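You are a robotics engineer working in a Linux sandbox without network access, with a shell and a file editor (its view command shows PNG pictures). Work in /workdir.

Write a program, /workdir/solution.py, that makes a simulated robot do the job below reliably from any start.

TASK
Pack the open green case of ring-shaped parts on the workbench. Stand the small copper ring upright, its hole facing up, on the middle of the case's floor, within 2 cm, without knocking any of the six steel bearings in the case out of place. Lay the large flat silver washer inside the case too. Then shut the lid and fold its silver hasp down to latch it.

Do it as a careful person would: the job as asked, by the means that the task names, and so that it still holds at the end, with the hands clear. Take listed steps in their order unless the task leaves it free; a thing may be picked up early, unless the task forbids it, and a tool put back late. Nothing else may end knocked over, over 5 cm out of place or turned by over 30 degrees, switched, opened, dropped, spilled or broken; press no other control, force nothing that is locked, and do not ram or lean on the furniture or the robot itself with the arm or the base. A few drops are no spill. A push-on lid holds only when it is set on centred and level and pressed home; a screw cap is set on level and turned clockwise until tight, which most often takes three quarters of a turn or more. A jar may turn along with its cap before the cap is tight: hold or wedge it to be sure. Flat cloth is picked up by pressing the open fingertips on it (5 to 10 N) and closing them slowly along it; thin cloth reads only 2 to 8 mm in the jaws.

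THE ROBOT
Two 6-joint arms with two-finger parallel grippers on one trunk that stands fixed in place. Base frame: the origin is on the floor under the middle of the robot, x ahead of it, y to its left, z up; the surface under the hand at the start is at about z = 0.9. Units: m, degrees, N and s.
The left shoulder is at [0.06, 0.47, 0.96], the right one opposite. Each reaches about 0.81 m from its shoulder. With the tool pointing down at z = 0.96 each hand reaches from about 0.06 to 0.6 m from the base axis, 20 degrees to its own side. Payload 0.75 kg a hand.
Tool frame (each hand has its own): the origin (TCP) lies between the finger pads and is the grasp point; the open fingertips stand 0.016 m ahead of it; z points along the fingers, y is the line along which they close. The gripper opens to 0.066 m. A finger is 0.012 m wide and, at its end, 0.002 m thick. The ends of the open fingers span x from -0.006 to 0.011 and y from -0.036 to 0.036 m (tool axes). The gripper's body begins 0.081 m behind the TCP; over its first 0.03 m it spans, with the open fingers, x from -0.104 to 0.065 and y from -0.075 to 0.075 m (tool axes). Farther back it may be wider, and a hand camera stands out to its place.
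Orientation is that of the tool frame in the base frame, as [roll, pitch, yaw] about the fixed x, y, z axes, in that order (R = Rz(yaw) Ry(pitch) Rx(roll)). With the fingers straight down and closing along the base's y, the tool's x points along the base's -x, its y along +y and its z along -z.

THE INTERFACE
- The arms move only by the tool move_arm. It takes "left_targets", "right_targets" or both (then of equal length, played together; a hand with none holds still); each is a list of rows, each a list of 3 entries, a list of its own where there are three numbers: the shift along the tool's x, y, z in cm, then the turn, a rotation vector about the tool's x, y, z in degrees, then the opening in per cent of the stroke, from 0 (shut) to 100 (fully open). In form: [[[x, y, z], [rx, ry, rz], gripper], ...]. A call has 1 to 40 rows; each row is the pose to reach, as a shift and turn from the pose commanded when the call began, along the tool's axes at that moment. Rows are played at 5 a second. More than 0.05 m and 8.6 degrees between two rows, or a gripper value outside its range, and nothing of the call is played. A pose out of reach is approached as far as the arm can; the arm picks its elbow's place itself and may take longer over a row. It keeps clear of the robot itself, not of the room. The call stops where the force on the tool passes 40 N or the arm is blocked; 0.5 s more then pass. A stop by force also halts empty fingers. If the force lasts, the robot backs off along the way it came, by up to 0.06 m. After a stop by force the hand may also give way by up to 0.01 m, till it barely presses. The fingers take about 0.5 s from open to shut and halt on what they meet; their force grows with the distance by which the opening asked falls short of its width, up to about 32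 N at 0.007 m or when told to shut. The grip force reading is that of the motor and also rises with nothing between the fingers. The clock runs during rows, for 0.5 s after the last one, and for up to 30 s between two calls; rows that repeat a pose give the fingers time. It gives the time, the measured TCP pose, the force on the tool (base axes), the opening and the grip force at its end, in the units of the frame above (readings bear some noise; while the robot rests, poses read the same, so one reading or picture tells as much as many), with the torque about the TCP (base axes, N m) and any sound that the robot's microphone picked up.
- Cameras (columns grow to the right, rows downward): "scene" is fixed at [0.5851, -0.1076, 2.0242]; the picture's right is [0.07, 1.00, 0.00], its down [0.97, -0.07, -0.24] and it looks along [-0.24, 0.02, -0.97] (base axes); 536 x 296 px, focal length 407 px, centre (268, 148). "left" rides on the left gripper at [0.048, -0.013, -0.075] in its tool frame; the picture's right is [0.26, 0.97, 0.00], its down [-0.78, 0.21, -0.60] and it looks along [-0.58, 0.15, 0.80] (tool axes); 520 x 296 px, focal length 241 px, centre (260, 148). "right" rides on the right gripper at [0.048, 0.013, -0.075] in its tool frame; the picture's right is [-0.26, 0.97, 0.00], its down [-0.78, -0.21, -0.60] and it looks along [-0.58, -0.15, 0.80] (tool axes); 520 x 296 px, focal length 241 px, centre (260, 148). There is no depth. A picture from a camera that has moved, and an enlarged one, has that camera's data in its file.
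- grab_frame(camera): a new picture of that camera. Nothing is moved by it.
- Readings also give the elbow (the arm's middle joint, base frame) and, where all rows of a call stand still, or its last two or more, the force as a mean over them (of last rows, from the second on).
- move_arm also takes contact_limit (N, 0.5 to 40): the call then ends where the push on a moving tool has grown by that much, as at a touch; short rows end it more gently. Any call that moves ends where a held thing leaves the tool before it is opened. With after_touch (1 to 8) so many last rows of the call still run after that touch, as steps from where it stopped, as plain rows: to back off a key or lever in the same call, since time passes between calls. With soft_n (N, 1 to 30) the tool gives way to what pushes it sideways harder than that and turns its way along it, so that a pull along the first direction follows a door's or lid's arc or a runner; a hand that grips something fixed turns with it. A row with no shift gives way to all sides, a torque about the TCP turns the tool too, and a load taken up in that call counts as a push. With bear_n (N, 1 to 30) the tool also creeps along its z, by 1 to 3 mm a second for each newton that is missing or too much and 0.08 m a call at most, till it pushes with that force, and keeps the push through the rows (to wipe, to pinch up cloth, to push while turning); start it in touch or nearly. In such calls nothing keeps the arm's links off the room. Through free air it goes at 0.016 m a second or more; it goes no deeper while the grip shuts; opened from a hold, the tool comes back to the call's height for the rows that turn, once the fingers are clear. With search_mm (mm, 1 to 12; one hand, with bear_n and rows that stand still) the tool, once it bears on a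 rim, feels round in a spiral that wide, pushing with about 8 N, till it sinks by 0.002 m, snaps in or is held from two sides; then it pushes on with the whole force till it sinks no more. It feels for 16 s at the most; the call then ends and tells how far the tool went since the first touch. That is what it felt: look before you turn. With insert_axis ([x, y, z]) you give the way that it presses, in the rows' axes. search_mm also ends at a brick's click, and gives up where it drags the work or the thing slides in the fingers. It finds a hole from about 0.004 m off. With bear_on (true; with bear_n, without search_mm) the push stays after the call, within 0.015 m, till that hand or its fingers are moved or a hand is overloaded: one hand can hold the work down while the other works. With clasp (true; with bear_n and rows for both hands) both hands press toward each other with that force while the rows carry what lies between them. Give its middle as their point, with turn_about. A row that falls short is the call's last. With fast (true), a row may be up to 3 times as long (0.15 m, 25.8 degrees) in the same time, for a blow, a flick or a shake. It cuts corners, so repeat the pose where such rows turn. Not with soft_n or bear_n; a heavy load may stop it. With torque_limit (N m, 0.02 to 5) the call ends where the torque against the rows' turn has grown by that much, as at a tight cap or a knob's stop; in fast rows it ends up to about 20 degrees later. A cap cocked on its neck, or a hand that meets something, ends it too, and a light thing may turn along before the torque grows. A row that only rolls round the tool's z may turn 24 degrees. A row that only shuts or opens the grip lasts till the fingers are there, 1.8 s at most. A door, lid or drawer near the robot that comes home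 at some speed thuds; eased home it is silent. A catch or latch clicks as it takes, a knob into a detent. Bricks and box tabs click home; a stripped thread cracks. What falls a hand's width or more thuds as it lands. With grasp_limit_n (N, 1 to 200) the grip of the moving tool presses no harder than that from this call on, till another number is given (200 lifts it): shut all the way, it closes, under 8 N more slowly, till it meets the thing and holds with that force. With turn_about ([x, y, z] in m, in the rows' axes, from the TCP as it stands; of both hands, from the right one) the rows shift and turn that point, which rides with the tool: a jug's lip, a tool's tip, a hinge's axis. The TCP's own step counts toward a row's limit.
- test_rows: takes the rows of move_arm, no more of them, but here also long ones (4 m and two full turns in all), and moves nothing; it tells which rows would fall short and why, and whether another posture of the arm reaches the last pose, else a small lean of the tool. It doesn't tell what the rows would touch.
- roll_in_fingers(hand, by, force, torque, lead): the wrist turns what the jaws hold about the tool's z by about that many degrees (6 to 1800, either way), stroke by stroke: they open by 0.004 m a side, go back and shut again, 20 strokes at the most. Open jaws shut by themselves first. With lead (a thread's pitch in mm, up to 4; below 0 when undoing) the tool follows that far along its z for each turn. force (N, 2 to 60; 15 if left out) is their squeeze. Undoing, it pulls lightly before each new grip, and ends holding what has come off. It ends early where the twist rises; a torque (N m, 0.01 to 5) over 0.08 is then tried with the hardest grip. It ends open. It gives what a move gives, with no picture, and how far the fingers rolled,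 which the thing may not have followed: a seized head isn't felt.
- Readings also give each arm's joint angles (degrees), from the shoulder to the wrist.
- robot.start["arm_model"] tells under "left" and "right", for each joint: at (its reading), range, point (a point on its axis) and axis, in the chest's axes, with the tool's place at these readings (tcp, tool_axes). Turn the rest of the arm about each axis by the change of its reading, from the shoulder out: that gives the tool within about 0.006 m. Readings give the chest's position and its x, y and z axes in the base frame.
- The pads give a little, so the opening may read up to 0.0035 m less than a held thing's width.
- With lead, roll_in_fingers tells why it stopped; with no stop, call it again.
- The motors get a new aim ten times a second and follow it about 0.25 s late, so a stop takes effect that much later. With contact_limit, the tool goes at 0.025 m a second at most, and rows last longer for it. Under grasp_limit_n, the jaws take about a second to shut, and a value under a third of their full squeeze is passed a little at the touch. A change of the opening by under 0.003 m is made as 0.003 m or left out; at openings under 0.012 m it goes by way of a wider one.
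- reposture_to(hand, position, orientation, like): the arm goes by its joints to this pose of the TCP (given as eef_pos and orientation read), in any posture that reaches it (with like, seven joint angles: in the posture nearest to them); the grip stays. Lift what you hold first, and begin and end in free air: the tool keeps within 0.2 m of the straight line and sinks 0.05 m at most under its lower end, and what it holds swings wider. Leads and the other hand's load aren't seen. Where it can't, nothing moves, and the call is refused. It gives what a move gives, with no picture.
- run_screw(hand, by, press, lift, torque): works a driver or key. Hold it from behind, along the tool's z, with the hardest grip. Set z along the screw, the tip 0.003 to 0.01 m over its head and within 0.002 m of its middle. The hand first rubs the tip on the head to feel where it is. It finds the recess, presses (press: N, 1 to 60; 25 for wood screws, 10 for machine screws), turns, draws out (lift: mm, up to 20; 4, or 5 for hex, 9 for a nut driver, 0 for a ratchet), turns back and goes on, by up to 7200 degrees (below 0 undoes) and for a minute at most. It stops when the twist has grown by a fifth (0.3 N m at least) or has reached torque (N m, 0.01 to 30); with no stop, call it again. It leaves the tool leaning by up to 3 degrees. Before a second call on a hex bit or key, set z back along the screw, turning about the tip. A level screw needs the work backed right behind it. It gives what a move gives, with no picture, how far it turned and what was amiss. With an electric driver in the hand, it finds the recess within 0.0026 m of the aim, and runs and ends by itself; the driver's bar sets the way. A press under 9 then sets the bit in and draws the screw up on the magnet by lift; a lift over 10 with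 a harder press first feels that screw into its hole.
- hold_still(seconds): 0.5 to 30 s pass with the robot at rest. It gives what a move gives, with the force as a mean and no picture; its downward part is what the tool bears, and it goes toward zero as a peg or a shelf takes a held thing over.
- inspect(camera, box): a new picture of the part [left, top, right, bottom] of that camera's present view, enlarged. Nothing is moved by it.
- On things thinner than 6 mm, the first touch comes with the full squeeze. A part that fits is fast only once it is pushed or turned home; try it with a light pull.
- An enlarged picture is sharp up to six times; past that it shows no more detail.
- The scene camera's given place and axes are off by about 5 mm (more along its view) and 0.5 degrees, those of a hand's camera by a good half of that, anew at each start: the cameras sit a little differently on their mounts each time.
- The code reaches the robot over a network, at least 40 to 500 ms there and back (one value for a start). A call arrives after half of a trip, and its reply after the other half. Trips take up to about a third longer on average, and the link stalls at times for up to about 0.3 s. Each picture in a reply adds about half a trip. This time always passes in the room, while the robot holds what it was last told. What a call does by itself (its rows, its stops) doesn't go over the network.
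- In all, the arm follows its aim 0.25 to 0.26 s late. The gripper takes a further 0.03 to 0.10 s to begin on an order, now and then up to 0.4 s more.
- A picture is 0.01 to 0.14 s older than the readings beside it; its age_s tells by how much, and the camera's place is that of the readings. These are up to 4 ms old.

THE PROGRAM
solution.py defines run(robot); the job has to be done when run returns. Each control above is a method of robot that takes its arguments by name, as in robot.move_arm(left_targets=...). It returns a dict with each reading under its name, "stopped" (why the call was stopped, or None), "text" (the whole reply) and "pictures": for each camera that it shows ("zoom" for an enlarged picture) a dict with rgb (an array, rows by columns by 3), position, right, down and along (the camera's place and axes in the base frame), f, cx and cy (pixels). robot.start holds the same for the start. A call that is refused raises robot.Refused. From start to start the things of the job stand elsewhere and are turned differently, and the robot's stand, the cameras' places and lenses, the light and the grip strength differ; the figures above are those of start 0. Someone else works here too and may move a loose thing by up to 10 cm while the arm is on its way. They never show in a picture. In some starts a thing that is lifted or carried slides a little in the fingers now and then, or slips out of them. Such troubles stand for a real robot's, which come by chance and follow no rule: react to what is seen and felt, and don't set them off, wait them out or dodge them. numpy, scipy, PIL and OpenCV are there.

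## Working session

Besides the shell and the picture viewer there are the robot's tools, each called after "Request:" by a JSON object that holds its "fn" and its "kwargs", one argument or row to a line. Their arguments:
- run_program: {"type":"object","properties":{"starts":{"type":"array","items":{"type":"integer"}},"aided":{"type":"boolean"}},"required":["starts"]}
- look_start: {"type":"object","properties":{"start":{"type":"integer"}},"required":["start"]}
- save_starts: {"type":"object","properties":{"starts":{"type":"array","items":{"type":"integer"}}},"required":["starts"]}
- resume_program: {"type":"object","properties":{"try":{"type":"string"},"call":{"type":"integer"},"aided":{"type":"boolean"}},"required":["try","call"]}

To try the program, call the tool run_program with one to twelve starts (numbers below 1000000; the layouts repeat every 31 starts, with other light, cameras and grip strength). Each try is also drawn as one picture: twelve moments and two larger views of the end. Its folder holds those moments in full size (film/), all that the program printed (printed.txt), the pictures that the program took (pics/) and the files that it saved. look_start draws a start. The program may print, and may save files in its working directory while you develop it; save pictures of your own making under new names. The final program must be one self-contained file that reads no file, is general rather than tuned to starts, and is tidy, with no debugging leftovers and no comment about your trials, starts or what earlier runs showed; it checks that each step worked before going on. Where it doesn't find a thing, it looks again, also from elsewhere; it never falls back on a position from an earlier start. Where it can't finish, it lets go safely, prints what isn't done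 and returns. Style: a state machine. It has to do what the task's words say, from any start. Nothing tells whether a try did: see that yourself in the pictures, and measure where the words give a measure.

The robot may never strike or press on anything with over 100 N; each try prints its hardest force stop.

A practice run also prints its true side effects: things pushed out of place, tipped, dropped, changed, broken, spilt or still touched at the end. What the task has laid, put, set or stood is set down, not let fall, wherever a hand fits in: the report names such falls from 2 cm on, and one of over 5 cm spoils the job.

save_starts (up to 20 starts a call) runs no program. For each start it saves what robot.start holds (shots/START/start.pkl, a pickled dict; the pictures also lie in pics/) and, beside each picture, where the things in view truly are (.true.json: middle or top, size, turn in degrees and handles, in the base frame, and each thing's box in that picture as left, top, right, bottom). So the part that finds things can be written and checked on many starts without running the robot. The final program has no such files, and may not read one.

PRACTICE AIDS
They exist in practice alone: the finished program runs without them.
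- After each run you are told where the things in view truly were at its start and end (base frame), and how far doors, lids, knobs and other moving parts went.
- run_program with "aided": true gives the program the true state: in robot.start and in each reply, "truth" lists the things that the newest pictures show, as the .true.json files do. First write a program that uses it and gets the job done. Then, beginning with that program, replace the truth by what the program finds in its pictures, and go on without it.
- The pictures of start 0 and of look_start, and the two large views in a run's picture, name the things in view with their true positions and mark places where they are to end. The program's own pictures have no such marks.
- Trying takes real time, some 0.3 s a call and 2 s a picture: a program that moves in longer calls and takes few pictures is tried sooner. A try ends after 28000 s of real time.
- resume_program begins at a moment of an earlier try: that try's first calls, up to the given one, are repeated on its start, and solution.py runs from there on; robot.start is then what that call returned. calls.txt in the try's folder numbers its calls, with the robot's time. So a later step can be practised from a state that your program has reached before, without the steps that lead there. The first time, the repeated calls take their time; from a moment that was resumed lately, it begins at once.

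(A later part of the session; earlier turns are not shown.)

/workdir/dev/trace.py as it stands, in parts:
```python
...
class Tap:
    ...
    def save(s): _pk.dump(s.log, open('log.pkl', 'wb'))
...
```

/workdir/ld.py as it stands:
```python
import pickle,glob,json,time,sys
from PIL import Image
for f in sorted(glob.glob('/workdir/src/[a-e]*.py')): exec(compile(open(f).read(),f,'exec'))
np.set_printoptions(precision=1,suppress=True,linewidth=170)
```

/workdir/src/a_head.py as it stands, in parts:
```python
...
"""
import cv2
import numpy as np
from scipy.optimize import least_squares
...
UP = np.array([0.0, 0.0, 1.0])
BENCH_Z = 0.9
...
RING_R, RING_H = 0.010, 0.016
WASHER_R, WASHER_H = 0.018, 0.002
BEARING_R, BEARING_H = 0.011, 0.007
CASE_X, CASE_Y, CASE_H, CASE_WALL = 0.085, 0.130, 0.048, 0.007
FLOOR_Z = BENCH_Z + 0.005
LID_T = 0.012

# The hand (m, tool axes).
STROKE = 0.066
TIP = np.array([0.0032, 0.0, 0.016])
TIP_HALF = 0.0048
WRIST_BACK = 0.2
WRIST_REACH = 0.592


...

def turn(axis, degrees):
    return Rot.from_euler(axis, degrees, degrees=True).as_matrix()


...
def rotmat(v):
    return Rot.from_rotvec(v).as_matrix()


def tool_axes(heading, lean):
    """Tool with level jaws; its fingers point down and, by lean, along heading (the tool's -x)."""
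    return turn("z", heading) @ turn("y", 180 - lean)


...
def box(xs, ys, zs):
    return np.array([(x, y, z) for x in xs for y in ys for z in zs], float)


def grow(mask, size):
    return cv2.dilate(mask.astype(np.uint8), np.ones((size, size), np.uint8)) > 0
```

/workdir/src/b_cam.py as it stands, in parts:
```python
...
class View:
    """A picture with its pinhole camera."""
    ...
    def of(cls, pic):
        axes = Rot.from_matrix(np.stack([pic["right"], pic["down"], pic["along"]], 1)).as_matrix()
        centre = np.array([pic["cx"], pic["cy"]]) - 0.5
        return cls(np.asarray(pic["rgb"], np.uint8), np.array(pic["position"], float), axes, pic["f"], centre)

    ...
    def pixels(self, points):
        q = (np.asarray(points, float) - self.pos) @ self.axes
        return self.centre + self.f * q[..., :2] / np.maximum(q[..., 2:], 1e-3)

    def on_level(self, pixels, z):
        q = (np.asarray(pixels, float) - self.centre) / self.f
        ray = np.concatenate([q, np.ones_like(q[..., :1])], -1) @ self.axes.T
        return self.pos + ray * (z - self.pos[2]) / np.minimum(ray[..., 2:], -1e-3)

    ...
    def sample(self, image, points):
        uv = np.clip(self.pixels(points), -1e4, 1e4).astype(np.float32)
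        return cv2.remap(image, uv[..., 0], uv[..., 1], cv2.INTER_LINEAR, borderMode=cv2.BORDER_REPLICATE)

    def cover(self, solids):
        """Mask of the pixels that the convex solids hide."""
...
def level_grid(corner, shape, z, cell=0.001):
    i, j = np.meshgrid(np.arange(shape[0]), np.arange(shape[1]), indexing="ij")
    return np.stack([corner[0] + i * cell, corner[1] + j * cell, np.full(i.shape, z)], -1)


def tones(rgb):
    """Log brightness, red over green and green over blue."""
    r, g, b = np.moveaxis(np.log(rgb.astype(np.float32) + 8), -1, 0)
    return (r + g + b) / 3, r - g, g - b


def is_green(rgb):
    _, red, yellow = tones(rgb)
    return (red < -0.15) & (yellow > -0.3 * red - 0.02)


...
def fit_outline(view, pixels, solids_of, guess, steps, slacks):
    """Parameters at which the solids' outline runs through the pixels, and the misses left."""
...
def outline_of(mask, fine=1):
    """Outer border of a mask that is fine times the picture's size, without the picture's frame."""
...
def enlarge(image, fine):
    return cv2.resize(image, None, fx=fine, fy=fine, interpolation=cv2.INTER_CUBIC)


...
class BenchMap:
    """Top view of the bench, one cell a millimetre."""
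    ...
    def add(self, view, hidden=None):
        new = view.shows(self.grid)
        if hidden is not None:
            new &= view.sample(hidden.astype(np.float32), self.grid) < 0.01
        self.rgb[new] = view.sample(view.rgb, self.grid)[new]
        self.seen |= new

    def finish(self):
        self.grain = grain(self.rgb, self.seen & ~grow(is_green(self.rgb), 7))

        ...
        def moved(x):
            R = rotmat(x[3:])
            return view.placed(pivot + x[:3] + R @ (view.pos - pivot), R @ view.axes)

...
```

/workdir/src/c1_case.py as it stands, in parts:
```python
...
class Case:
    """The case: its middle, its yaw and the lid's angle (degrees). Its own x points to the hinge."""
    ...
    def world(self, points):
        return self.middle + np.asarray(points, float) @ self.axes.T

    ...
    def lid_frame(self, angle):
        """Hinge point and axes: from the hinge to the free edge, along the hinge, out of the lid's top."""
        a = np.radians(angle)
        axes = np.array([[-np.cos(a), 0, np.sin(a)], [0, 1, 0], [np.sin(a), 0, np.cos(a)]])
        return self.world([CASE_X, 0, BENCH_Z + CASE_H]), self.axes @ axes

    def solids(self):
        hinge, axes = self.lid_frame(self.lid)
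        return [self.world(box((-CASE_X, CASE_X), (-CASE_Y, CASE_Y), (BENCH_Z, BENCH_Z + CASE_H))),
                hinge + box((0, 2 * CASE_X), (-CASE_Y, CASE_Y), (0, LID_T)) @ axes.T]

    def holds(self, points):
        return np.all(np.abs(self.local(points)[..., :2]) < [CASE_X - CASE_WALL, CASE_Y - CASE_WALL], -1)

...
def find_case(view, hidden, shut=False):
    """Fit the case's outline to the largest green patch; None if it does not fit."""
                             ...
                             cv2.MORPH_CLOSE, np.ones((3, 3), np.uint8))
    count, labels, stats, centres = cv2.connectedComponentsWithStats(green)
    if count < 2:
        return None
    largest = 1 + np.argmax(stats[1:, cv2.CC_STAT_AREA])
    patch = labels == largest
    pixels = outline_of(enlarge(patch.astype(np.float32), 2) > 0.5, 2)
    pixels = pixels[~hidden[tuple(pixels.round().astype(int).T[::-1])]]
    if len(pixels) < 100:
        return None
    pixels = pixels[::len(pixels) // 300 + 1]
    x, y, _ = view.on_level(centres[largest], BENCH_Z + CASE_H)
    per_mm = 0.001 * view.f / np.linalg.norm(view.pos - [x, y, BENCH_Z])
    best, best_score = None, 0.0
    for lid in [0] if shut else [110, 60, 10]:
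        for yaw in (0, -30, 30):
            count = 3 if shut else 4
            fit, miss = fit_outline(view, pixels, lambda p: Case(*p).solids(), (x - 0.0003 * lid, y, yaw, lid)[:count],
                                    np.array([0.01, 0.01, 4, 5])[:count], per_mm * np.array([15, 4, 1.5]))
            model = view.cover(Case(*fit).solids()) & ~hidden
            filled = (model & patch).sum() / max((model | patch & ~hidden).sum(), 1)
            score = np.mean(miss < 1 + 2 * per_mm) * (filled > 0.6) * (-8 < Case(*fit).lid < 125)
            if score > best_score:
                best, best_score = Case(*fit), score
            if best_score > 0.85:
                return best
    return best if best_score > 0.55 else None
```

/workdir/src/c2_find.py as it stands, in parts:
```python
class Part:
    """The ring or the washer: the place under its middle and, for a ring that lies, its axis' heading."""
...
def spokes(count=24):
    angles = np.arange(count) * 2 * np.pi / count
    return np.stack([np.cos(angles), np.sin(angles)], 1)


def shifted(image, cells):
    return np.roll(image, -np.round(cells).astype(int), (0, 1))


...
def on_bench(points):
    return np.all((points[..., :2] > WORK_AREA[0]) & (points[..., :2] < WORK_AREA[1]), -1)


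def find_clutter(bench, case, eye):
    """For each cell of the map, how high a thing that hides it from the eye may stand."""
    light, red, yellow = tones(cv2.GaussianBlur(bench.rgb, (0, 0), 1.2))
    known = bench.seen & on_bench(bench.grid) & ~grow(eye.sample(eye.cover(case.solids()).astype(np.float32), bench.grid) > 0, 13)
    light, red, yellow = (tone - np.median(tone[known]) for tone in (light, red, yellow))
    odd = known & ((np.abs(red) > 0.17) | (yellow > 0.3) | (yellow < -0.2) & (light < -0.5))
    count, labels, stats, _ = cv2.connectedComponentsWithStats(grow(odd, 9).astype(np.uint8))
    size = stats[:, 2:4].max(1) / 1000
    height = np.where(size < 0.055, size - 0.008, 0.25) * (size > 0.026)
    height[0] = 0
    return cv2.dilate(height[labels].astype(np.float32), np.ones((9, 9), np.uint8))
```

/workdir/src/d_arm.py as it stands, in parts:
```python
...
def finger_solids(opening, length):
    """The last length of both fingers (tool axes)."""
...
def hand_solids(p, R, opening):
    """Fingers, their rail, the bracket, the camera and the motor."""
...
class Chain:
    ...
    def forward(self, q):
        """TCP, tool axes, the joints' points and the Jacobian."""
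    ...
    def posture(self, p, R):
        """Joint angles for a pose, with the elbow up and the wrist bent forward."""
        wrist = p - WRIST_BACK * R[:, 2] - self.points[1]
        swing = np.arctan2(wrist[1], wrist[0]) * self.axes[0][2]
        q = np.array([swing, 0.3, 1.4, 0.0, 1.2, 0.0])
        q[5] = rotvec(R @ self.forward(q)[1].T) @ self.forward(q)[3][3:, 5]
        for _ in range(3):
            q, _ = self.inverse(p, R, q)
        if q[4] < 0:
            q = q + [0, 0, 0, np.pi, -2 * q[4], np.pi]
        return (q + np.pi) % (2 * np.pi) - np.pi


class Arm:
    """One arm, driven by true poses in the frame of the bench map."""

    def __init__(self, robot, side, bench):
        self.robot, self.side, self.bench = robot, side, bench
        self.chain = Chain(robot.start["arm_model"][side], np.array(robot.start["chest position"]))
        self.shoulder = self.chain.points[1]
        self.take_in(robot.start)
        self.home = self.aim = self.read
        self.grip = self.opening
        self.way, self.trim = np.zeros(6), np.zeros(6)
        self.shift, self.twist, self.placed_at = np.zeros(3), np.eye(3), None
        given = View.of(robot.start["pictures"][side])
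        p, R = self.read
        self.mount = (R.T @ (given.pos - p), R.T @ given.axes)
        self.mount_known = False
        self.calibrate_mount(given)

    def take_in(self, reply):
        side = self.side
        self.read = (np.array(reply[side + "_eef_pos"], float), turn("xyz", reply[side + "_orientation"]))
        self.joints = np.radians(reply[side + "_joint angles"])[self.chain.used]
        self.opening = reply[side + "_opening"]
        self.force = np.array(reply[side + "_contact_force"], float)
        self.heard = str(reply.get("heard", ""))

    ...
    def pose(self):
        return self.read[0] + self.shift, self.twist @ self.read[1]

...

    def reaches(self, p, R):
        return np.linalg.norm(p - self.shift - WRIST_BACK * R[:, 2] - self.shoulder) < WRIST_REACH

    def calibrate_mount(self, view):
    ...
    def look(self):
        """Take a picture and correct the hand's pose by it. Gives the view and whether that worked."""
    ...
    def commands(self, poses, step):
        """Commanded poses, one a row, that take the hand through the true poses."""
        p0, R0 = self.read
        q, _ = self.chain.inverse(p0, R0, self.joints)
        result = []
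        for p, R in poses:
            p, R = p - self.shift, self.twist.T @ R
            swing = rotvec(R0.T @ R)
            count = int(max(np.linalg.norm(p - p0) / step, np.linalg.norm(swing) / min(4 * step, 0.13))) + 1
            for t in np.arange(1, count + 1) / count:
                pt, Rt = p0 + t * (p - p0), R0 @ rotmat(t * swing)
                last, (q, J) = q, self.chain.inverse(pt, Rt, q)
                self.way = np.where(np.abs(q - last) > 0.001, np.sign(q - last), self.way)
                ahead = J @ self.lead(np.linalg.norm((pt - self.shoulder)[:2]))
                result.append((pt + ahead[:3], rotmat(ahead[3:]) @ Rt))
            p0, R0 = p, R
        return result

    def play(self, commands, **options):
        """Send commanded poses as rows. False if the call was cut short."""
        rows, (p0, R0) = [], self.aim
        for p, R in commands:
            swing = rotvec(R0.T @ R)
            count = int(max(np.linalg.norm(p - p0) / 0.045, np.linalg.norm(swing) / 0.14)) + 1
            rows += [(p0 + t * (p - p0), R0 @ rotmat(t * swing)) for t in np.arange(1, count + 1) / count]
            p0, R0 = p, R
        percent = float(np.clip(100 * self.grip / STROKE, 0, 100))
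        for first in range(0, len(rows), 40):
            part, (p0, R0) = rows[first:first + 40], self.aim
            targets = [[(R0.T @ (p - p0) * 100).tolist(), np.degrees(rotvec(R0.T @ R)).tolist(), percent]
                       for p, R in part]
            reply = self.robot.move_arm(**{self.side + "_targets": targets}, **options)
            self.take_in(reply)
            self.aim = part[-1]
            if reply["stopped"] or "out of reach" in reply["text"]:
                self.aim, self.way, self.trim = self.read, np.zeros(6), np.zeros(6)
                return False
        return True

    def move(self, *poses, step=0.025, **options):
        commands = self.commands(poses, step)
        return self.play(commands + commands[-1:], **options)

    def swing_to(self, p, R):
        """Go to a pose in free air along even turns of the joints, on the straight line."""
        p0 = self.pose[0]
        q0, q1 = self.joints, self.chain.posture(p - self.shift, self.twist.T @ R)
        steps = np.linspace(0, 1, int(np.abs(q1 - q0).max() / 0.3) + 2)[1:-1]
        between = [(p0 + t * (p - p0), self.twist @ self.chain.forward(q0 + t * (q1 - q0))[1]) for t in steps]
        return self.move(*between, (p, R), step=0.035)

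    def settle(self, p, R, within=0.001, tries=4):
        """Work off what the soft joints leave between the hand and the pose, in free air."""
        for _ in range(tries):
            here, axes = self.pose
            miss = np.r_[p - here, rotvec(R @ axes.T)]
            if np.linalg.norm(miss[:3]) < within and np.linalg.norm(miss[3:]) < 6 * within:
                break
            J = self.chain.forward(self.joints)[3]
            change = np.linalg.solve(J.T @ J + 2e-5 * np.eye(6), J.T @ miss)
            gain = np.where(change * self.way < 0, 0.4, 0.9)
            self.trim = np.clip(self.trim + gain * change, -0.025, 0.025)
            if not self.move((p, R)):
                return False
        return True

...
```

View /workdir/my/a.png

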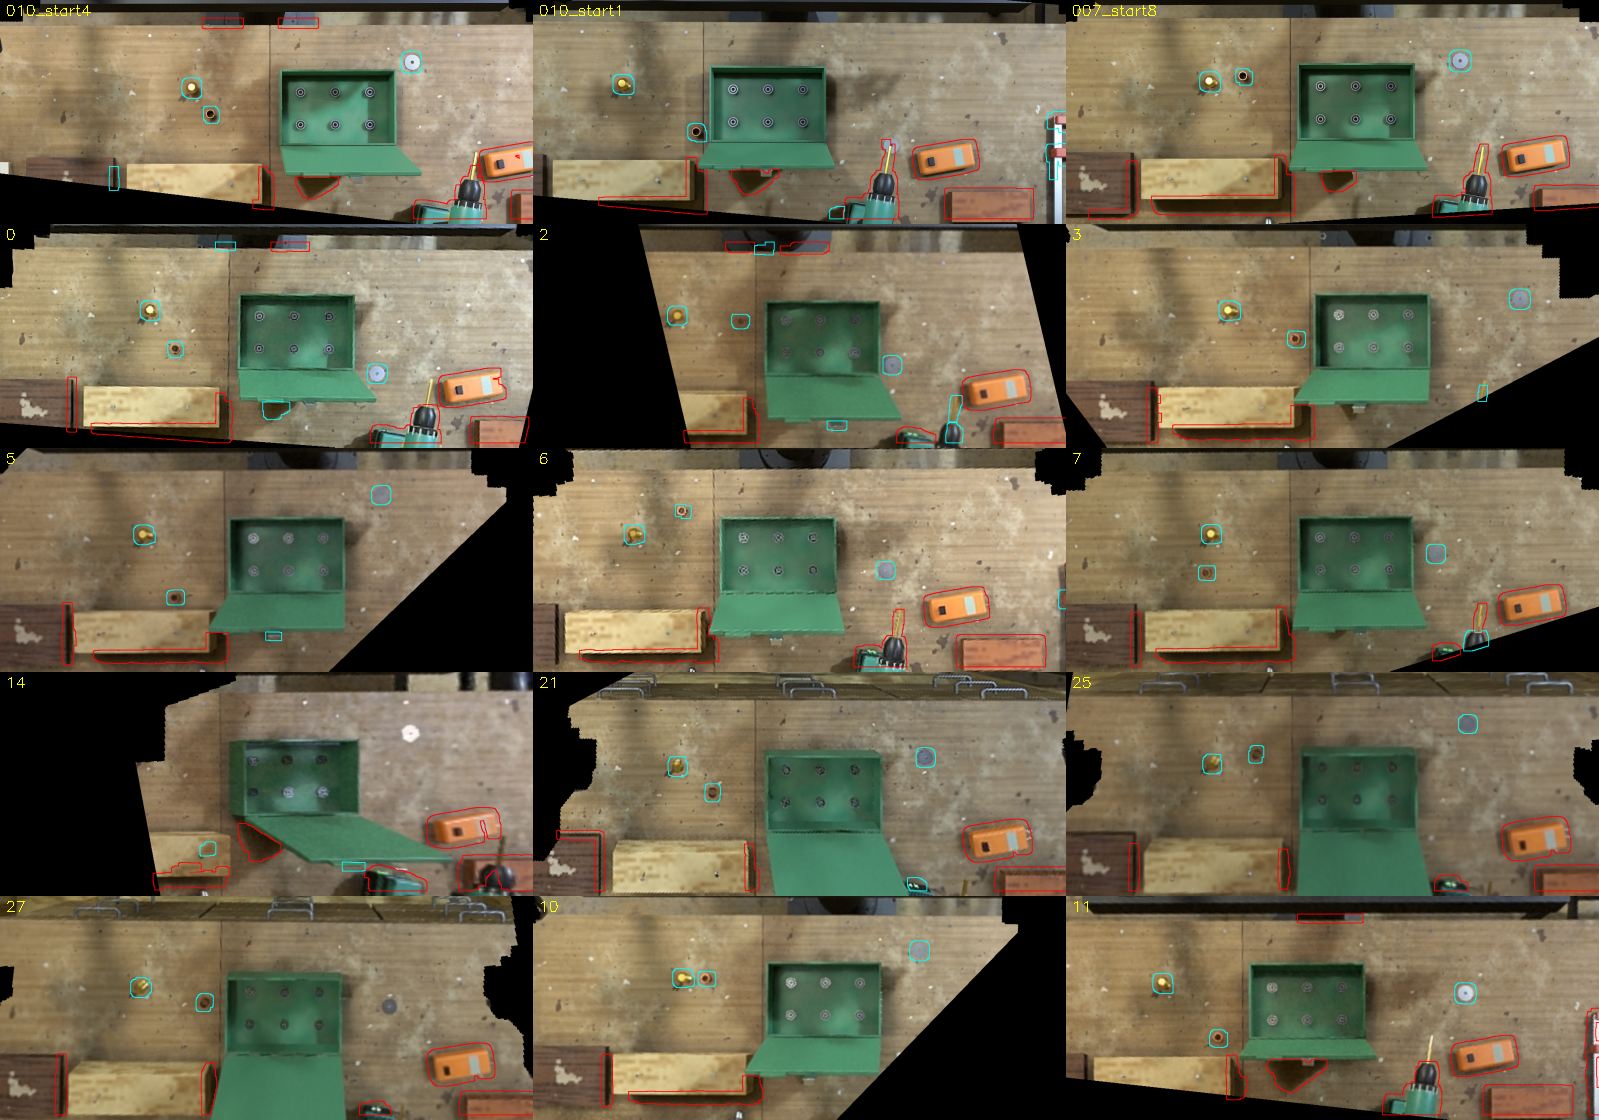

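```bash
cd /workdir && ls runs/010_start4/pics | head -8 && python - <<'E'
exec(open('ld.py').read())
log=pickle.load(open('runs/010_start4/log.pkl','rb'))
print(np.abs(np.array(Image.open('runs/010_start4/pics/010_left.png').convert('RGB')).astype(int)-log[10][2]['pictures']['left']['rgb']).max())
# hasp silhouettes
class R0:
    def __init__(s,start): s.start=start
    def grab_frame(s,camera): return s.reply
def hasp(c,th,d):
    L,W,T,LL,LW=d; A=c.axes@turn('y',th); piv=c.world([-0.088,0,0.957])
    return [piv+box((-T/2,T/2),(-W/2,W/2),(-L,0))@A.T, piv+box((-LL,0),(-LW/2,LW/2),(-L,-L+T))@A.T]
ims=[]
for run,pics in (('010_start4',((39,79.7),(59,11.5))),('010_start1',((39,79.7),(59,11.3)))):
    log=pickle.load(open(f'runs/{run}/log.pkl','rb')); st=log[0][2]; rb=R0(st); b=BenchMap()
    for n,k,r in log[1:7]:
        if n=='inspect' and 170<k['box'][2]-k['box'][0]<190: b.add(View.of(r['pictures']['zoom']))
    b.finish(); a=Arm(rb,'left',b); v=View.of(log[7][2]['pictures']['zoom']); c=find_case(v,np.zeros(v.rgb.shape[:2],bool))
    for i,(n,k,r) in enumerate(log):
        if 't' in r: a.take_in(r)
        if 'left' in r.get('pictures',{}) and i:
            rb.reply=r; v,ok=a.look()
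            if i in dict(pics):
                dx=[t['pivot'][0]-0.362 for t in r['truth'] if 'hasp' in t['name']][0]
                cc=Case(c.middle[0]+dx,c.middle[1],c.yaw); im=enlarge(v.rgb,4)
                for s in hasp(cc,dict(pics)[i],(0.030,0.022,0.002,0.011,0.018)):
                    uv=((v.pixels(s)+0.5)*4-0.5).round().astype(np.int32); cv2.polylines(im,[cv2.convexHull(uv)],True,(255,255,0),1)
                u,w=uv.mean(0).astype(int); im=np.pad(im,((300,300),(300,300),(0,0))); ims.append(im[w+300-170:w+300+270,u+300-200:u+300+200])
Image.fromarray(np.hstack(ims)).save('my/a.png')
E
```

```text
000_left.json
000_left.png
000_right.json
000_right.png
000_scene.json
000_scene.png
001_zoom.json
001_zoom.pngTraceback (most recent call last):
  File "<stdin>", line 3, in <module>
    fp = builtins.open(filename, "rb")
FileNotFoundError: [Errno 2] No such file or directory: 'runs/010_start4/pics/010_left.png'
```

View /workdir/my/a.png

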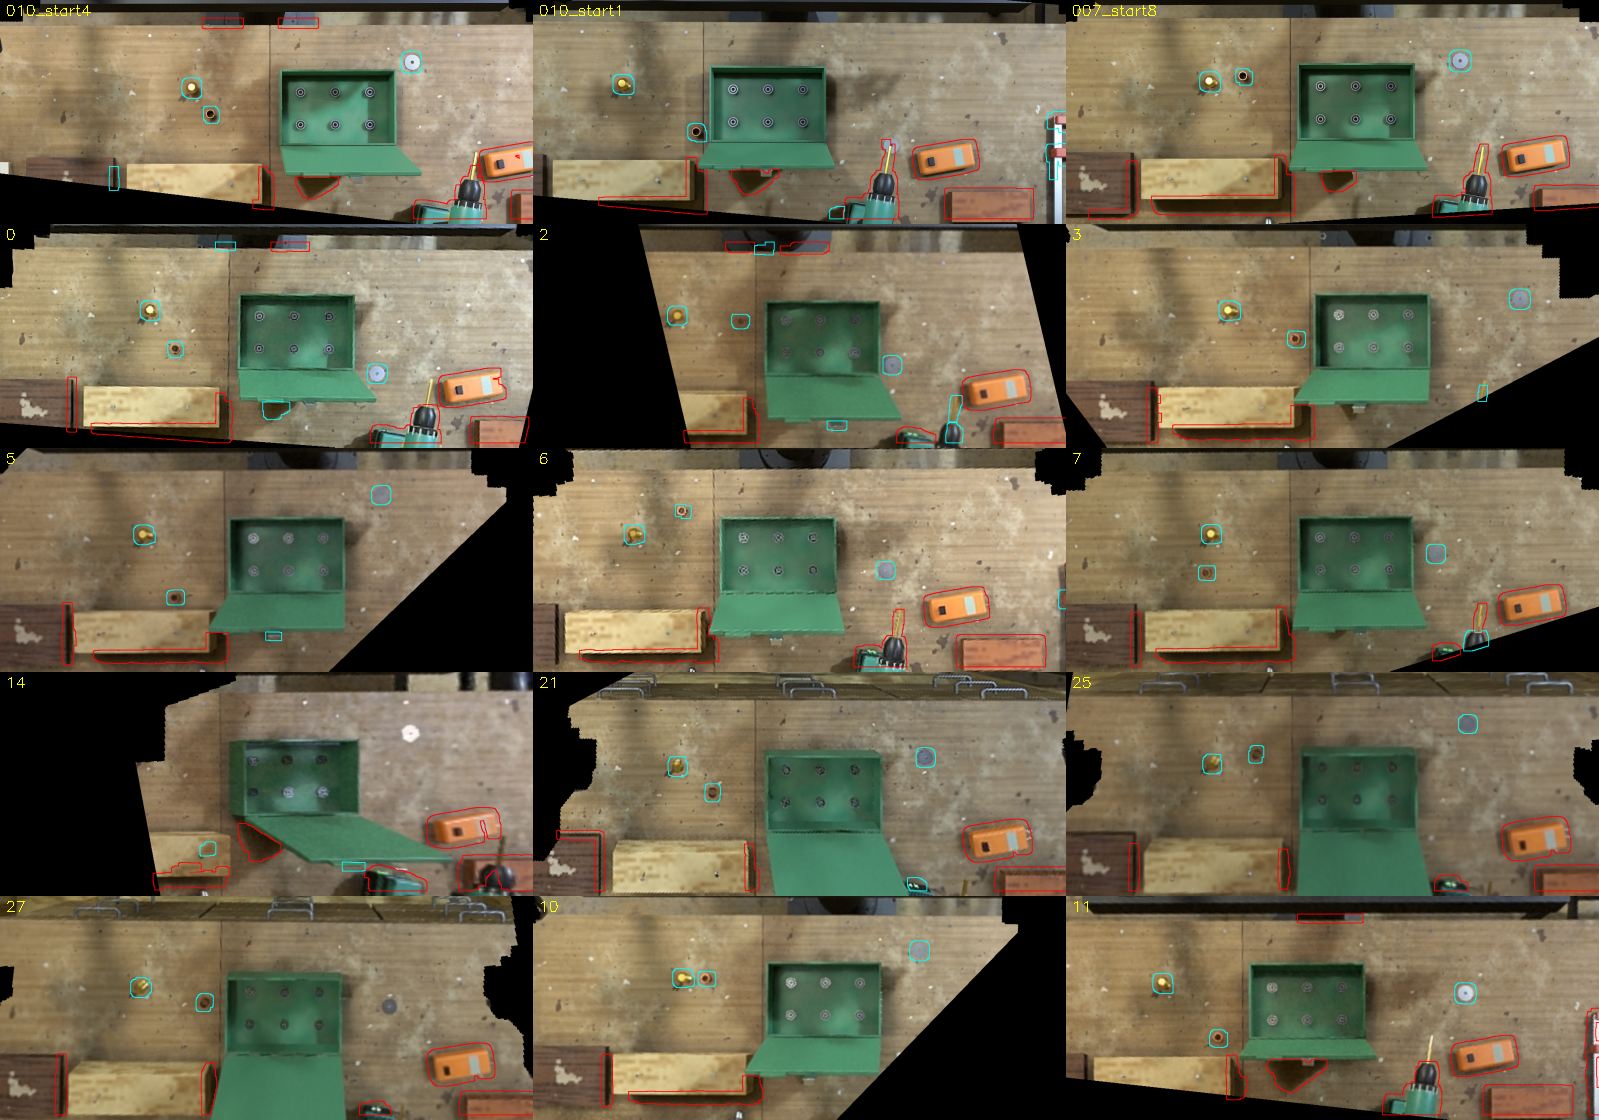

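```bash
cd /workdir && ls runs/010_start4/pics/*.png | xargs -n1 basename | tr '\n' ' '; cat > t_hasp0.py <<'E'
exec(open('ld.py').read())
class R0:
    def __init__(s,start): s.start=start
    def grab_frame(s,camera): return s.reply
def hasp(c,th,d):
    L,W,T,LL,LW=d; A=c.axes@turn('y',th); piv=c.world([-0.088,0,0.957])
    return [piv+box((-T/2,T/2),(-W/2,W/2),(-L,0))@A.T, piv+box((-LL,0),(-LW/2,LW/2),(-L,-L+T))@A.T]
ims=[]
for run,pics in (('010_start4',((39,79.7),(59,11.5))),('010_start1',((39,79.7),(59,11.3)))):
    log=pickle.load(open(f'runs/{run}/log.pkl','rb')); st=log[0][2]; rb=R0(st); b=BenchMap()
    for n,k,r in log[1:7]:
        if n=='inspect' and 170<k['box'][2]-k['box'][0]<190: b.add(View.of(r['pictures']['zoom']))
    b.finish(); a=Arm(rb,'left',b); v=View.of(log[7][2]['pictures']['zoom']); c=find_case(v,np.zeros(v.rgb.shape[:2],bool))
    for i,(n,k,r) in enumerate(log):
        if 't' in r: a.take_in(r)
        if 'left' in r.get('pictures',{}) and i:
            rb.reply=r; v,ok=a.look()
            if i in dict(pics):
                dx=[t['pivot'][0]-0.362 for t in r['truth'] if 'hasp' in t['name']][0]
                cc=Case(c.middle[0]+dx,c.middle[1],c.yaw); im=enlarge(v.rgb,4)
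                for s in hasp(cc,dict(pics)[i],(0.030,0.022,0.002,0.011,0.018)):
                    uv=((v.pixels(s)+0.5)*4-0.5).round().astype(np.int32); cv2.polylines(im,[cv2.convexHull(uv)],True,(255,255,0),1)
                u,w=uv.mean(0).astype(int); im=np.pad(im,((300,300),(300,300),(0,0))); ims.append(im[w+300-130:w+300+270,u+300-180:u+300+180])
Image.fromarray(np.hstack(ims)).save('my/h.png')
E
python t_hasp0.py
```

```text
000_left.png 000_right.png 000_scene.png 001_zoom.png 002_zoom.png 003_zoom.png 004_zoom.png 005_zoom.png 006_zoom.png 007_zoom.png 008_zoom.png 011_left.png 013_left.png 016_zoom.png 018_right.png 021_right.png 031_scene.png 033_scene.png 035_zoom.png 038_right.png 044_scene.png 046_left.png 049_left.png 055_zoom.png 057_zoom.png 059_zoom.png 062_zoom.png 064_zoom.png 066_zoom.png 070_left.png 075_zoom.png 
```

View /workdir/my/h.png

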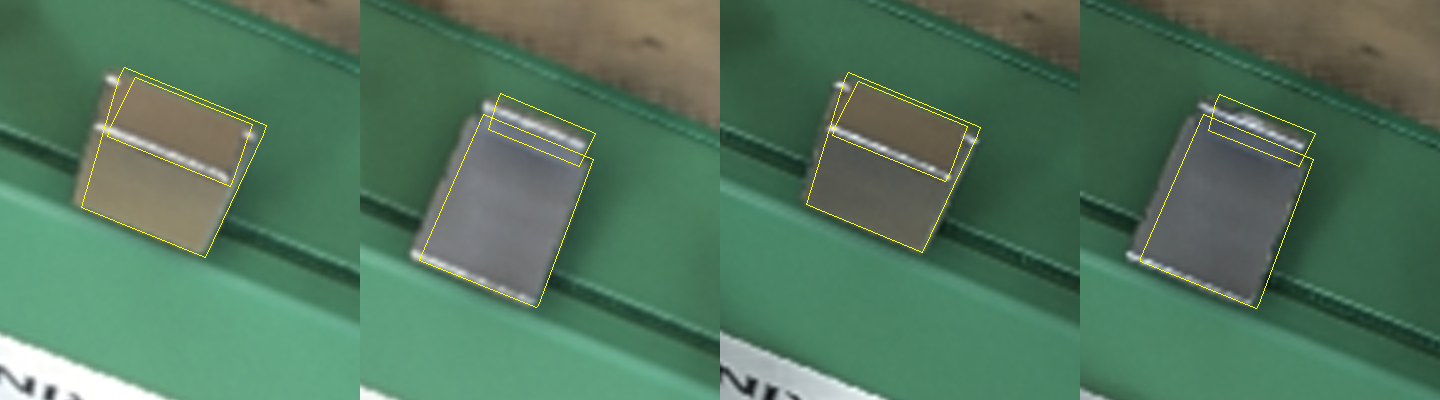

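```bash
cd /workdir && python - <<'E'
s=open('src/a_head.py').read()
s=s.replace('''LID_T = 0.012
''','''LID_T = 0.012
HASP_PIVOT = np.array([-0.088, 0.0, BENCH_Z + 0.057])
HASP_LENGTH, HASP_OPEN = 0.030, 80
''').replace('''WRIST_REACH = 0.592
''','''TIP_SKIN = 0.002
WRIST_REACH = 0.585
CARRY_Z = BENCH_Z + 0.086
''').replace('import cv2\n','from dataclasses import dataclass\n\nimport cv2\n')
s=s.replace('''def turn(axis''','''def apart(a, b):
    """Level distance."""
    return np.linalg.norm((a - b)[..., :2], axis=-1)


def turn(axis''')
open('src/a_head.py','w').write(s)

s=open('src/c1_case.py').read()
s=s.replace('''    def holds(self''','''    def hasp_solids(self, angle):
        parts = (box((-0.001, 0.001), (-0.011, 0.011), (-HASP_LENGTH, 0)),
                 box((-0.011, 0), (-0.009, 0.009), (-HASP_LENGTH, 0.002 - HASP_LENGTH)))
        return [self.world(HASP_PIVOT + part @ turn("y", angle).T) for part in parts]

    def holds(self''')
s=s.replace('''    if len(pixels) < 100:
        return None
    pixels = pixels[::len(pixels) // 300 + 1]
    x, y, _ = view.on_level(centres[largest], BENCH_Z + CASE_H)
''','''    x, y, _ = view.on_level(centres[largest], BENCH_Z + CASE_H)
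    if shut:
        pixels = pixels[view.on_level(pixels, BENCH_Z + CASE_H)[:, 0] < x + 0.7 * CASE_X]
    if len(pixels) < 100:
        return None
    pixels = pixels[::len(pixels) // 300 + 1]
''').replace('(-8 < Case','(-15 < Case')
open('src/c1_case.py','w').write(s)

s=open('src/c2_find.py').read()
i=s.index('def find_clutter')
s=s[:i]+'''def find_bearings(view, hidden, case):
    """Middles of the round things of a bearing's size on the case's floor, in the case's own axes."""
    local = level_grid((-CASE_X, -CASE_Y), (int(2000 * CASE_X), int(2000 * CASE_Y)), FLOOR_Z + BEARING_H / 2)
    grid = case.world(local)
    other = view.sample((~is_green(cv2.GaussianBlur(view.rgb, (0, 0), 0.7)) & ~hidden).astype(np.float32), grid)
    inner, outer = (np.mean([shifted(other, 1000 * radius * u) for u in spokes()], 0)
                    for radius in (0.75 * BEARING_R, 1.45 * BEARING_R))
    score = cv2.GaussianBlur(inner - outer, (0, 0), 1.5) * case.holds(grid)
    bearings = []
    while score.max() > 0.6:
        bearings.append(local[np.unravel_index(np.argmax(score), score.shape)])
        score[apart(local, bearings[-1]) < 2 * BEARING_R] = 0
    return bearings


def find_hasp(view, hidden, case):
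    """The hasp's angle, from its outline on the shut case's green wall; None if that does not fit."""
    other = enlarge((~is_green(cv2.GaussianBlur(view.rgb, (0, 0), 0.6))).astype(np.float32), 2) > 0.5
    other = cv2.morphologyEx(other.astype(np.uint8), cv2.MORPH_OPEN, np.ones((13, 13), np.uint8))
    pixels = outline_of(other & (enlarge(view.cover(case.solids()).astype(np.float32), 2) > 0.5), 2)
    reach = grow(view.cover([np.vstack(case.hasp_solids(0) + case.hasp_solids(HASP_OPEN))]), 17) & ~hidden
    pixels = pixels[reach[tuple(pixels.round().astype(int).T[::-1])]][::2]
    if len(pixels) < 50:
        return None
    sideways = view.axes[:, :2]
    fits = [fit_outline(view, pixels, lambda p: [solid + sideways @ p[1:] for solid in case.hasp_solids(p[0])],
                        (angle, 0, 0), np.array([5, 0.002, 0.002]), (4, 1)) for angle in (0, 40, HASP_OPEN)]
    fit, miss = min(fits, key=lambda fit: np.minimum(fit[1], 3).mean())
    return fit[0] if np.mean(miss < 1.5) > 0.7 and np.linalg.norm(fit[1:]) < 0.012 else None


def find_clutter(bench):
    """Cells of the map that are neither wood nor the green case."""
    light, red, yellow = tones(cv2.GaussianBlur(bench.rgb, (0, 0), 1.2))
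    known = bench.seen & on_bench(bench.grid) & ~grow(is_green(bench.rgb), 9)
    if not known.any():
        return known
    light, red, yellow = (tone - np.median(tone[known]) for tone in (light, red, yellow))
    odd = known & ((np.abs(red) > 0.17) | (yellow > 0.3) | (yellow < -0.2) & (light < -0.5))
    _, labels, stats, _ = cv2.connectedComponentsWithStats(grow(odd, 5).astype(np.uint8))
    return odd & (stats[:, 2:4].max(1) > 22)[labels]


'''
open('src/c2_find.py','w').write(s)

s=open('src/d_arm.py').read()
i,j=s.index('    def swing_to'),s.index('    def settle')
s=s[:i]+s[j:]
s=s.replace('''            count = int(max(np.linalg.norm(p - p0) / step, np.linalg.norm(swing) / min(4 * step, 0.13))) + 1
            for t in np.arange(1, count + 1) / count:
                pt, Rt = p0 + t * (p - p0), R0 @ rotmat(t * swing)
''','''            wide = np.linalg.norm(swing) > 0.5
            q0, q1 = q, self.chain.posture(p, R) if wide else q
            angle = max(np.linalg.norm(swing), np.abs(q1 - q0).max())
            count = int(max(np.linalg.norm(p - p0) / step, angle / min(4 * step, 0.125))) + 1
            for t in np.arange(1, count + 1) / count:
                pt = p0 + t * (p - p0)
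                Rt = self.chain.forward(q0 + t * (q1 - q0))[1] if wide and t < 1 else R0 @ rotmat(t * swing)
''').replace('''one a row, that take the hand through the true poses."""''','''one a row, that take the hand through the true poses.

        The TCP goes straight; over a wide turn the tool turns as even motions of the joints would turn it.
        """''')
s=s.replace('''    def reaches(self, p, R):
        return np.linalg.norm(p - self.shift - WRIST_BACK * R[:, 2] - self.shoulder) < WRIST_REACH
''','''    def stretch(self, p, R):
        """Distance from the shoulder to the wrist."""
        return np.linalg.norm(p - self.shift - WRIST_BACK * R[:, 2] - self.shoulder)

    def bearing_of(self, point):
        return np.degrees(np.arctan2(*(point - self.shoulder)[1::-1]))
''')
s=s.replace('''        self.home = self.aim = self.read
''','''        self.aim, self.adrift = self.read, False
        self.rest = (self.shoulder + [0.15, 0, 0.2], tool_axes(0, 0))
''').replace('''                self.aim, self.way, self.trim = self.read, np.zeros(6), np.zeros(6)
                return False''','''                self.aim, self.way, self.trim, self.adrift = self.read, np.zeros(6), np.zeros(6), True
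                return False''')
s=s.replace('''        commands = self.commands(poses, step)
        return self.play(commands + commands[-1:], **options)
''','''        commands = self.commands(poses, step)
        return self.play(commands + commands[-1:], **options)

    def bear_down(self, newtons):
        """Press straight down, and keep pressing till the hand is moved."""
        self.adrift = True
        return self.play([self.aim] * 8, bear_n=newtons, bear_on=True, insert_axis=(-self.aim[1].T @ UP).tolist())

    def anchor(self):
        """In free air, make the commanded pose known again after a stop or a press has shifted it."""
        if self.adrift:
            p, R = self.read
            angles = Rot.from_matrix(R).as_euler("xyz", degrees=True)
            self.take_in(self.robot.reposture_to(hand=self.side, position=p.tolist(), orientation=angles.tolist()))
            self.aim, self.way, self.trim, self.adrift = (p, R), np.zeros(6), np.zeros(6), False
''')
open('src/d_arm.py','w').write(s)
E
cat > src/e1_plan.py <<'E'
# ---------------------------------------------------------------- planning

@dataclass(frozen=True)
class Kind:
    """A kind of part: its size, the jaws' opening round it, and the fingertips' height over its foot."""
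    name: str
    radius: float
    height: float
    opening: float
    gap: float

    def is_held(self, arm):
        return -0.008 < arm.opening - 2 * self.radius < 0.003

    def grasp(self, foot, heading, lean):
        """Pose of the hand whose fingers close on such a part."""
        R = tool_axes(heading, lean)
        if self.gap > 0:
            pinch = TIP - [0, 0, 0.005]
        else:
            pinch = TIP + [0.7 * TIP_HALF * np.clip(lean / 15, -1, 1), 0, 0]
        p = foot - R @ pinch
        p[2] = foot[2] + self.gap + tips_below(R, 0)
        return p, R


RING = Kind("ring", RING_R, RING_H, 0.038, 0.004)
WASHER = Kind("washer", WASHER_R, WASHER_H, 0.052, -0.003)


def tips_below(R, opening):
    """How far the lowest corner of the fingertips lies under the TCP."""
    return TIP_SKIN - min((finger @ R.T)[:, 2].min() for finger in finger_solids(opening, 0.03))


def raised(pose, height):
    return pose[0] + height * UP, pose[1]


def overhead(pose):
    """The pose at the height at which the fingers and their load clear the case's walls."""
    return raised(pose, max(0, CARRY_Z - pose[0][2]))


def hand_cloud(opening):
    """Points all over the hand (tool axes)."""
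    cloud = []
    for solid in hand_solids(np.zeros(3), np.eye(3), opening):
        spacing = 0.006 if solid[:, 2].max() > 0 else 0.016
        a, b = solid[np.array(np.triu_indices(len(solid), 1))]
        points = (a + np.linspace(0, 1, 13)[:, None, None] * (b - a)).reshape(-1, 3)
        cloud += [solid, points[np.unique((points / spacing).round(), axis=0, return_index=True)[1]]]
    return np.vstack(cloud)


def off_prism(across, along):
    """Signed distance from a prism, given those from its sides and from its ends."""
    return np.hypot(np.maximum(across, 0), np.maximum(along, 0)) + np.minimum(np.maximum(across, along), 0)


def off_rectangle(points, half):
    return off_prism(*(np.abs(points[:, :2]) - half).T)


def crowding(distances, wanted):
    """Cost of coming nearer than wanted, steep where things would touch."""
    nearest = distances.min()
    return 4 * max(0, 1 - nearest / wanted) ** 2 + 5000 * max(0, 0.003 - nearest)


@dataclass
class Plan:
    """How an arm takes a part and where it sets it down; take and leave are heading and lean."""
    cost: float
    arm: Arm
    take: tuple
    leave: tuple
    goal: np.ndarray


class Planner:
    """Chooses arm, heading and lean so that the hand keeps clear of the case and of what stands about."""
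    LEANS = (-25, -15, 0, 10, 18, 25, 30, 35)
    CLUTTER_H = 0.03

    def __init__(self, arms, case, back, clutter, bits, kind, part):
        """bits are (middle, radius, top) of the small things; from back on, the bench may be full of tools."""
        self.arms, self.case, self.back, self.bits, self.kind, self.part = arms, case, back, bits, kind, part
        grid = level_grid(BenchMap.CORNER, BenchMap.SHAPE, BENCH_Z)
        free = ~clutter | (apart(grid, part.foot) < kind.radius + 0.01) | case.holds(grid)
        self.room = cv2.distanceTransform(free.astype(np.uint8), cv2.DIST_L2, 3) / 1000
        self.clouds = {"take": hand_cloud(kind.opening), "leave": hand_cloud(2 * kind.radius + 0.008)}

    def off_walls(self, points):
        local = self.case.local(points)
        half = np.array([CASE_X, CASE_Y])
        across = np.maximum(off_rectangle(local, half), -off_rectangle(local, half - CASE_WALL))
        return off_prism(across, points[:, 2] - BENCH_Z - CASE_H)

    def off_lid(self, points):
        hinge, axes = self.case.lid_frame(self.case.lid)
        local = (points - hinge) @ axes - [CASE_X, 0, LID_T / 2]
        return off_prism(off_rectangle(local, (CASE_X, CASE_Y)), np.abs(local[:, 2]) - LID_T / 2)

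    def off_small_things(self, points):
        cells = np.clip(((points[:, :2] - BenchMap.CORNER) * 1000).astype(int), 0, np.array(BenchMap.SHAPE) - 1)
        distances = [off_prism(self.room[tuple(cells.T)], points[:, 2] - BENCH_Z - self.CLUTTER_H)]
        distances += [off_prism(apart(points, middle) - radius, points[:, 2] - top) for middle, radius, top in self.bits]
        return np.min(distances, 0)

    def cost(self, arm, stage, foot, heading, lean):
        p, R = self.kind.grasp(foot, heading, lean)
        high = overhead((p, R))[0]
        stretch = arm.stretch(high, R)
        roll = abs((heading - arm.bearing_of(p - WRIST_BACK * R[:, 2]) + 180) % 360 - 180)
        if stretch > WRIST_REACH or stretch < 0.22 or roll > 160:
            return np.inf
        points = p + self.clouds[stage] @ R.T
        body = points[self.clouds[stage][:, 2] < -0.04]
        way = np.vstack([points] + [body + high - p - [back, 0, 0] for back in (0, 0.03, 0.06)])
        beyond = np.maximum(points[:, 0] - self.back, 0) * np.minimum(points[:, 2] - BENCH_Z, 0.15)
        return (crowding(self.off_walls(points), 0.018) + crowding(self.off_lid(way), 0.025)
                + crowding(self.off_small_things(points[points[:, 2] < BENCH_Z + 0.06]), 0.018)
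                + crowding(body[:, 2] - foot[2], 0.025) + 2500 * beyond.max()
                + (max(0, stretch - 0.54) / 0.04) ** 2 + (roll / 130) ** 2 + (lean / 35) ** 2)

    def best(self, arm, stage, foot, lean, headings=range(0, 360, 15)):
        """Cost and (heading, lean) of the best pose that the joints allow."""
        for cost, heading in sorted((self.cost(arm, stage, foot, heading, lean), heading) for heading in headings):
            if cost < np.inf and arm.chain.allows(*self.kind.grasp(foot, heading, lean)):
                return cost, (heading, lean)
        return np.inf, None

    def carry(self, goal, arms):
        """The best way to move the part to the goal as it stands; a ring that lies is tipped upright."""
        plans = []
        for arm in arms:
            for lean in self.LEANS if self.part.lying is None else (-35, -28, 28, 35):
                if self.part.lying is None:
                    first, take = self.best(arm, "take", self.part.foot, lean)
                else:
                    first, take = self.best(arm, "take", self.part.foot, lean, (self.part.lying, self.part.lying + 180))
                    lean -= np.sign(lean) * 66
                if take is not None:
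                    second, leave = self.best(arm, "leave", goal, lean)
                    plans.append(Plan(first + second, arm, take, leave, goal))
        return min((plan for plan in plans if plan.cost < np.inf), key=lambda plan: plan.cost, default=None)

    def open_spot(self, goal):
        """A free place on the bench beside the case that both arms reach well, near the part and the goal."""
        spots = level_grid((0.30, -0.3), (8, 31), BENCH_Z, 0.02).reshape(-1, 3)
        room = np.min([self.off_walls(spots), self.off_lid(spots + 0.1 * UP), self.off_small_things(spots)], 0)
        far = np.max([apart(spots, arm.shoulder) for arm in self.arms], 0)
        cost = 30 * np.maximum(0.065 - room, 0) + 10 * np.maximum(far - 0.56, 0) + apart(spots, self.part.foot)
        return spots[np.argmin(cost + 10 * self.case.holds(spots))]

    def plan(self, goal):
        """Straight to the goal if one arm does that well, else to a place where the other arm takes over."""
        direct = self.carry(goal, self.arms) if self.part.lying is None else None
        if direct is not None and direct.cost < 9:
            return direct
        spot = self.open_spot(goal)
        if self.part.lying is None and apart(spot, self.part.foot) < 0.03:
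            return direct
        relay = self.carry(spot, self.arms)
        return direct if relay is None or direct is not None and direct.cost < relay.cost + 6 else relay


E
python - <<'E'
s=open('/workdir/src/d_arm.py').read()
s=s.replace('''        return (q + np.pi) % (2 * np.pi) - np.pi
''','''        return (q + np.pi) % (2 * np.pi) - np.pi

    def allows(self, p, R):
        q = self.posture(p, R)
        within = np.all((q > self.limits[:, 0] + 0.1) & (q < self.limits[:, 1] - 0.1))
        return within and q[4] > 0.25 and np.linalg.norm(self.forward(q)[0] - p) < 0.002
''')
open('/workdir/src/d_arm.py','w').write(s)
E
cat > t_plan.py <<'E'
exec(open('ld.py').read())
for s in range(31):
    st=pickle.load(open(f'shots/{s}/start.pkl','rb')); b=BenchMap(); v=View.of(st['pictures']['scene']); rb=type('R',(),{'start':st}); arms=[Arm(rb,x,b) for x in('left','right')]
    T={}
    for f in glob.glob(f'shots/{s}/pics/*.true.json'):
        d=json.load(open(f)); d=d if isinstance(d,list) else [x for x in d.values() if isinstance(x,list)][0]
        for t in d: T[t['name']]=t
    y0=T['bearing case']['centre'][1]; c=Case(0.45,y0,0,110); clutter=(apart(b.grid,np.array([0.4,y0-0.33,0]))<0.015)
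    bits=[(c.world([x,y,0]),BEARING_R,FLOOR_Z+BEARING_H) for x in(-0.04,0.035) for y in(-0.08,0,0.08)]; out=f'{s} y0={y0}'
    t=time.time()
    for kind,name,goal in((RING,'copper ferrule',c.world([0,0,FLOOR_Z])),(WASHER,'fender washer',c.world([-0.002,0.05,FLOOR_Z]))):
        if name not in T: out+=' | ?'; continue
        part=Part(T[name]['centre'][:2]+[0.9]); out+=f' | {part.foot[:2].round(2).tolist()}'
        for _ in range(2):
            p=Planner(arms,c,0.55,clutter,bits+([(c.middle,RING_R,FLOOR_Z+RING_H)] if kind is WASHER else []),kind,part).plan(goal)
            if p is None: out+=' NONE'; break
            out+=f' {p.arm.side[0]} {p.cost:.1f} {p.take} {p.leave[0]}'
            if p.goal is goal: break
            out+=f' via {p.goal[:2].round(2).tolist()}'; part=Part(p.goal)
    print(out,'%.1fs'%(time.time()-t))
E
python t_plan.py
```

```text
Traceback (most recent call last):
  File "/workdir/t_plan.py", line 8, in <module>
    y0=T['bearing case']['centre'][1]; c=Case(0.45,y0,0,110); clutter=(apart(b.grid,np.array([0.4,y0-0.33,0]))<0.015)
       ~~~~~~~~~~~~~~~~~^^^^^^^^^^
KeyError: 'centre'
```

```bash
cd /workdir && sed -i "s/for t in d: T\[t\['name'\]\]=t/for t in d:\n            if 'centre' in t: T[t['name']]=t/; s/y0=T\['bearing case'\]\['centre'\]\[1\]/y0=T['bearing case hasp']['centre'][1] if 'bearing case hasp' in T else T['bearing case']['centre'][1]/" t_plan.py && python t_plan.py
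```

```text
0 y0=0.05 | ? | [0.54, 0.24] l 13.8 (135, -25) 90 0.4s
1 y0=-0.05 | ? | [0.54, 0.24] l 8.6 (180, -25) 90 0.2s
2 y0=0.05 | [0.41, -0.13] r 4.0 (45, 35) 75 | [0.52, 0.22] l 10.7 (120, -25) 90 0.6s
3 y0=0.1 | [0.46, -0.08] r 0.5 (45, 18) 60 via [0.3, -0.02] l 0.6 (300, 18) 345 | [0.37, 0.44] l 0.4 (0, 0) 270 0.8s
4 y0=0.15 | ? | [0.34, 0.33] l 0.3 (330, 0) 270 0.3s
5 y0=0.05 | [0.55, -0.21] r 8.0 (180, -25) 165 via [0.3, -0.02] l 1.0 (300, 18) 345 | [0.31, 0.26] l 0.8 (315, 10) 270 0.8s
6 y0=-0.05 | [0.35, -0.27] r 1.0 (30, 18) 15 | [0.49, 0.2] l 4.7 (210, -25) 90 0.4s
7 y0=0.05 | ? | [0.45, 0.24] l 0.9 (300, 10) 270 0.3s
8 y0=0.05 | [0.39, -0.21] r 4.1 (15, 35) 75 | [0.35, 0.29] l 0.8 (330, 10) 270 0.4s
9 y0=0.05 | [0.34, -0.24] r 4.0 (45, 35) 75 | [0.32, 0.36] l 0.8 (330, 10) 270 0.4s
10 y0=0.05 | [0.4, -0.23] r 4.6 (315, 35) 75 | [0.33, 0.27] l 0.8 (330, 10) 270 0.4s
11 y0=-0.05 | [0.52, -0.26] r 3.4 (180, -25) 180 | [0.42, 0.32] l 4.0 (300, -25) 90 0.4s
12 y0=0.05 | ? | [0.56, 0.31] l 13.6 (180, -25) 90 0.4s
13 y0=0.05 | [0.35, -0.28] r 4.0 (30, 35) 75 | [0.48, 0.32] l 2.1 (300, 18) 270 0.4s
14 y0=0.05 | ? | [0.35, 0.35] l 0.8 (330, 10) 270 0.2s
15 y0=0.05 | [0.38, -0.21] r 4.1 (15, 35) 75 | [0.46, 0.36] l 0.9 (300, 10) 270 0.4s
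16 y0=0.1 | [0.45, -0.22] r 0.5 (30, 10) 60 via [0.3, -0.02] l 0.6 (300, 18) 345 | [0.52, 0.27] l 9.3 (135, -25) 90 1.1s
17 y0=-0.05 | ? | [0.5, 0.25] l 4.5 (225, -25) 90 0.2s
18 y0=0.1 | ? | [0.54, 0.39] l 9.7 (195, -25) 90 0.5s
19 y0=0.1 | [0.36, -0.22] r 0.3 (0, 10) 60 via [0.3, -0.02] l 0.6 (300, 18) 345 | [0.51, 0.39] l 3.7 (210, -25) 90 0.9s
20 y0=0.05 | [0.34, -0.29] r 4.0 (30, 35) 75 | [0.42, 0.22] l 0.9 (285, 10) 270 0.4s
21 y0=0.05 | ? | [0.38, 0.3] l 0.8 (330, 10) 270 0.2s
22 y0=0.05 | ? | [0.46, 0.34] l 0.8 (315, 10) 270 0.2s
23 y0=0.1 | ? | [0.31, 0.38] l 0.4 (345, 0) 270 0.3s
24 y0=-0.05 | [0.5, -0.28] r 3.0 (150, -15) 195 | [0.34, 0.24] l 4.0 (315, -25) 90 0.4s
25 y0=0.05 | [0.38, -0.18] r 4.0 (45, 35) 75 | [0.31, 0.31] l 0.8 (330, 10) 270 0.4s
26 y0=0.05 | [0.33, -0.17] r 4.0 (45, 35) 75 | [0.42, 0.31] l 0.8 (330, 10) 270 0.4s
27 y0=0.05 | ? | [0.44, 0.29] l 0.8 (330, 10) 270 0.2s
28 y0=0.05 | [0.42, -0.23] r 4.8 (300, 35) 75 | [0.38, 0.4] l 0.8 (345, 10) 270 0.4s
29 y0=0.1 | [0.39, -0.11] r 0.2 (45, 10) 60 via [0.3, -0.02] l 0.6 (300, 18) 345 | [0.43, 0.36] l 0.4 (330, 0) 270 0.9s
30 y0=0.05 | ? | [0.43, 0.39] l 0.8 (345, 10) 270 0.2s
```

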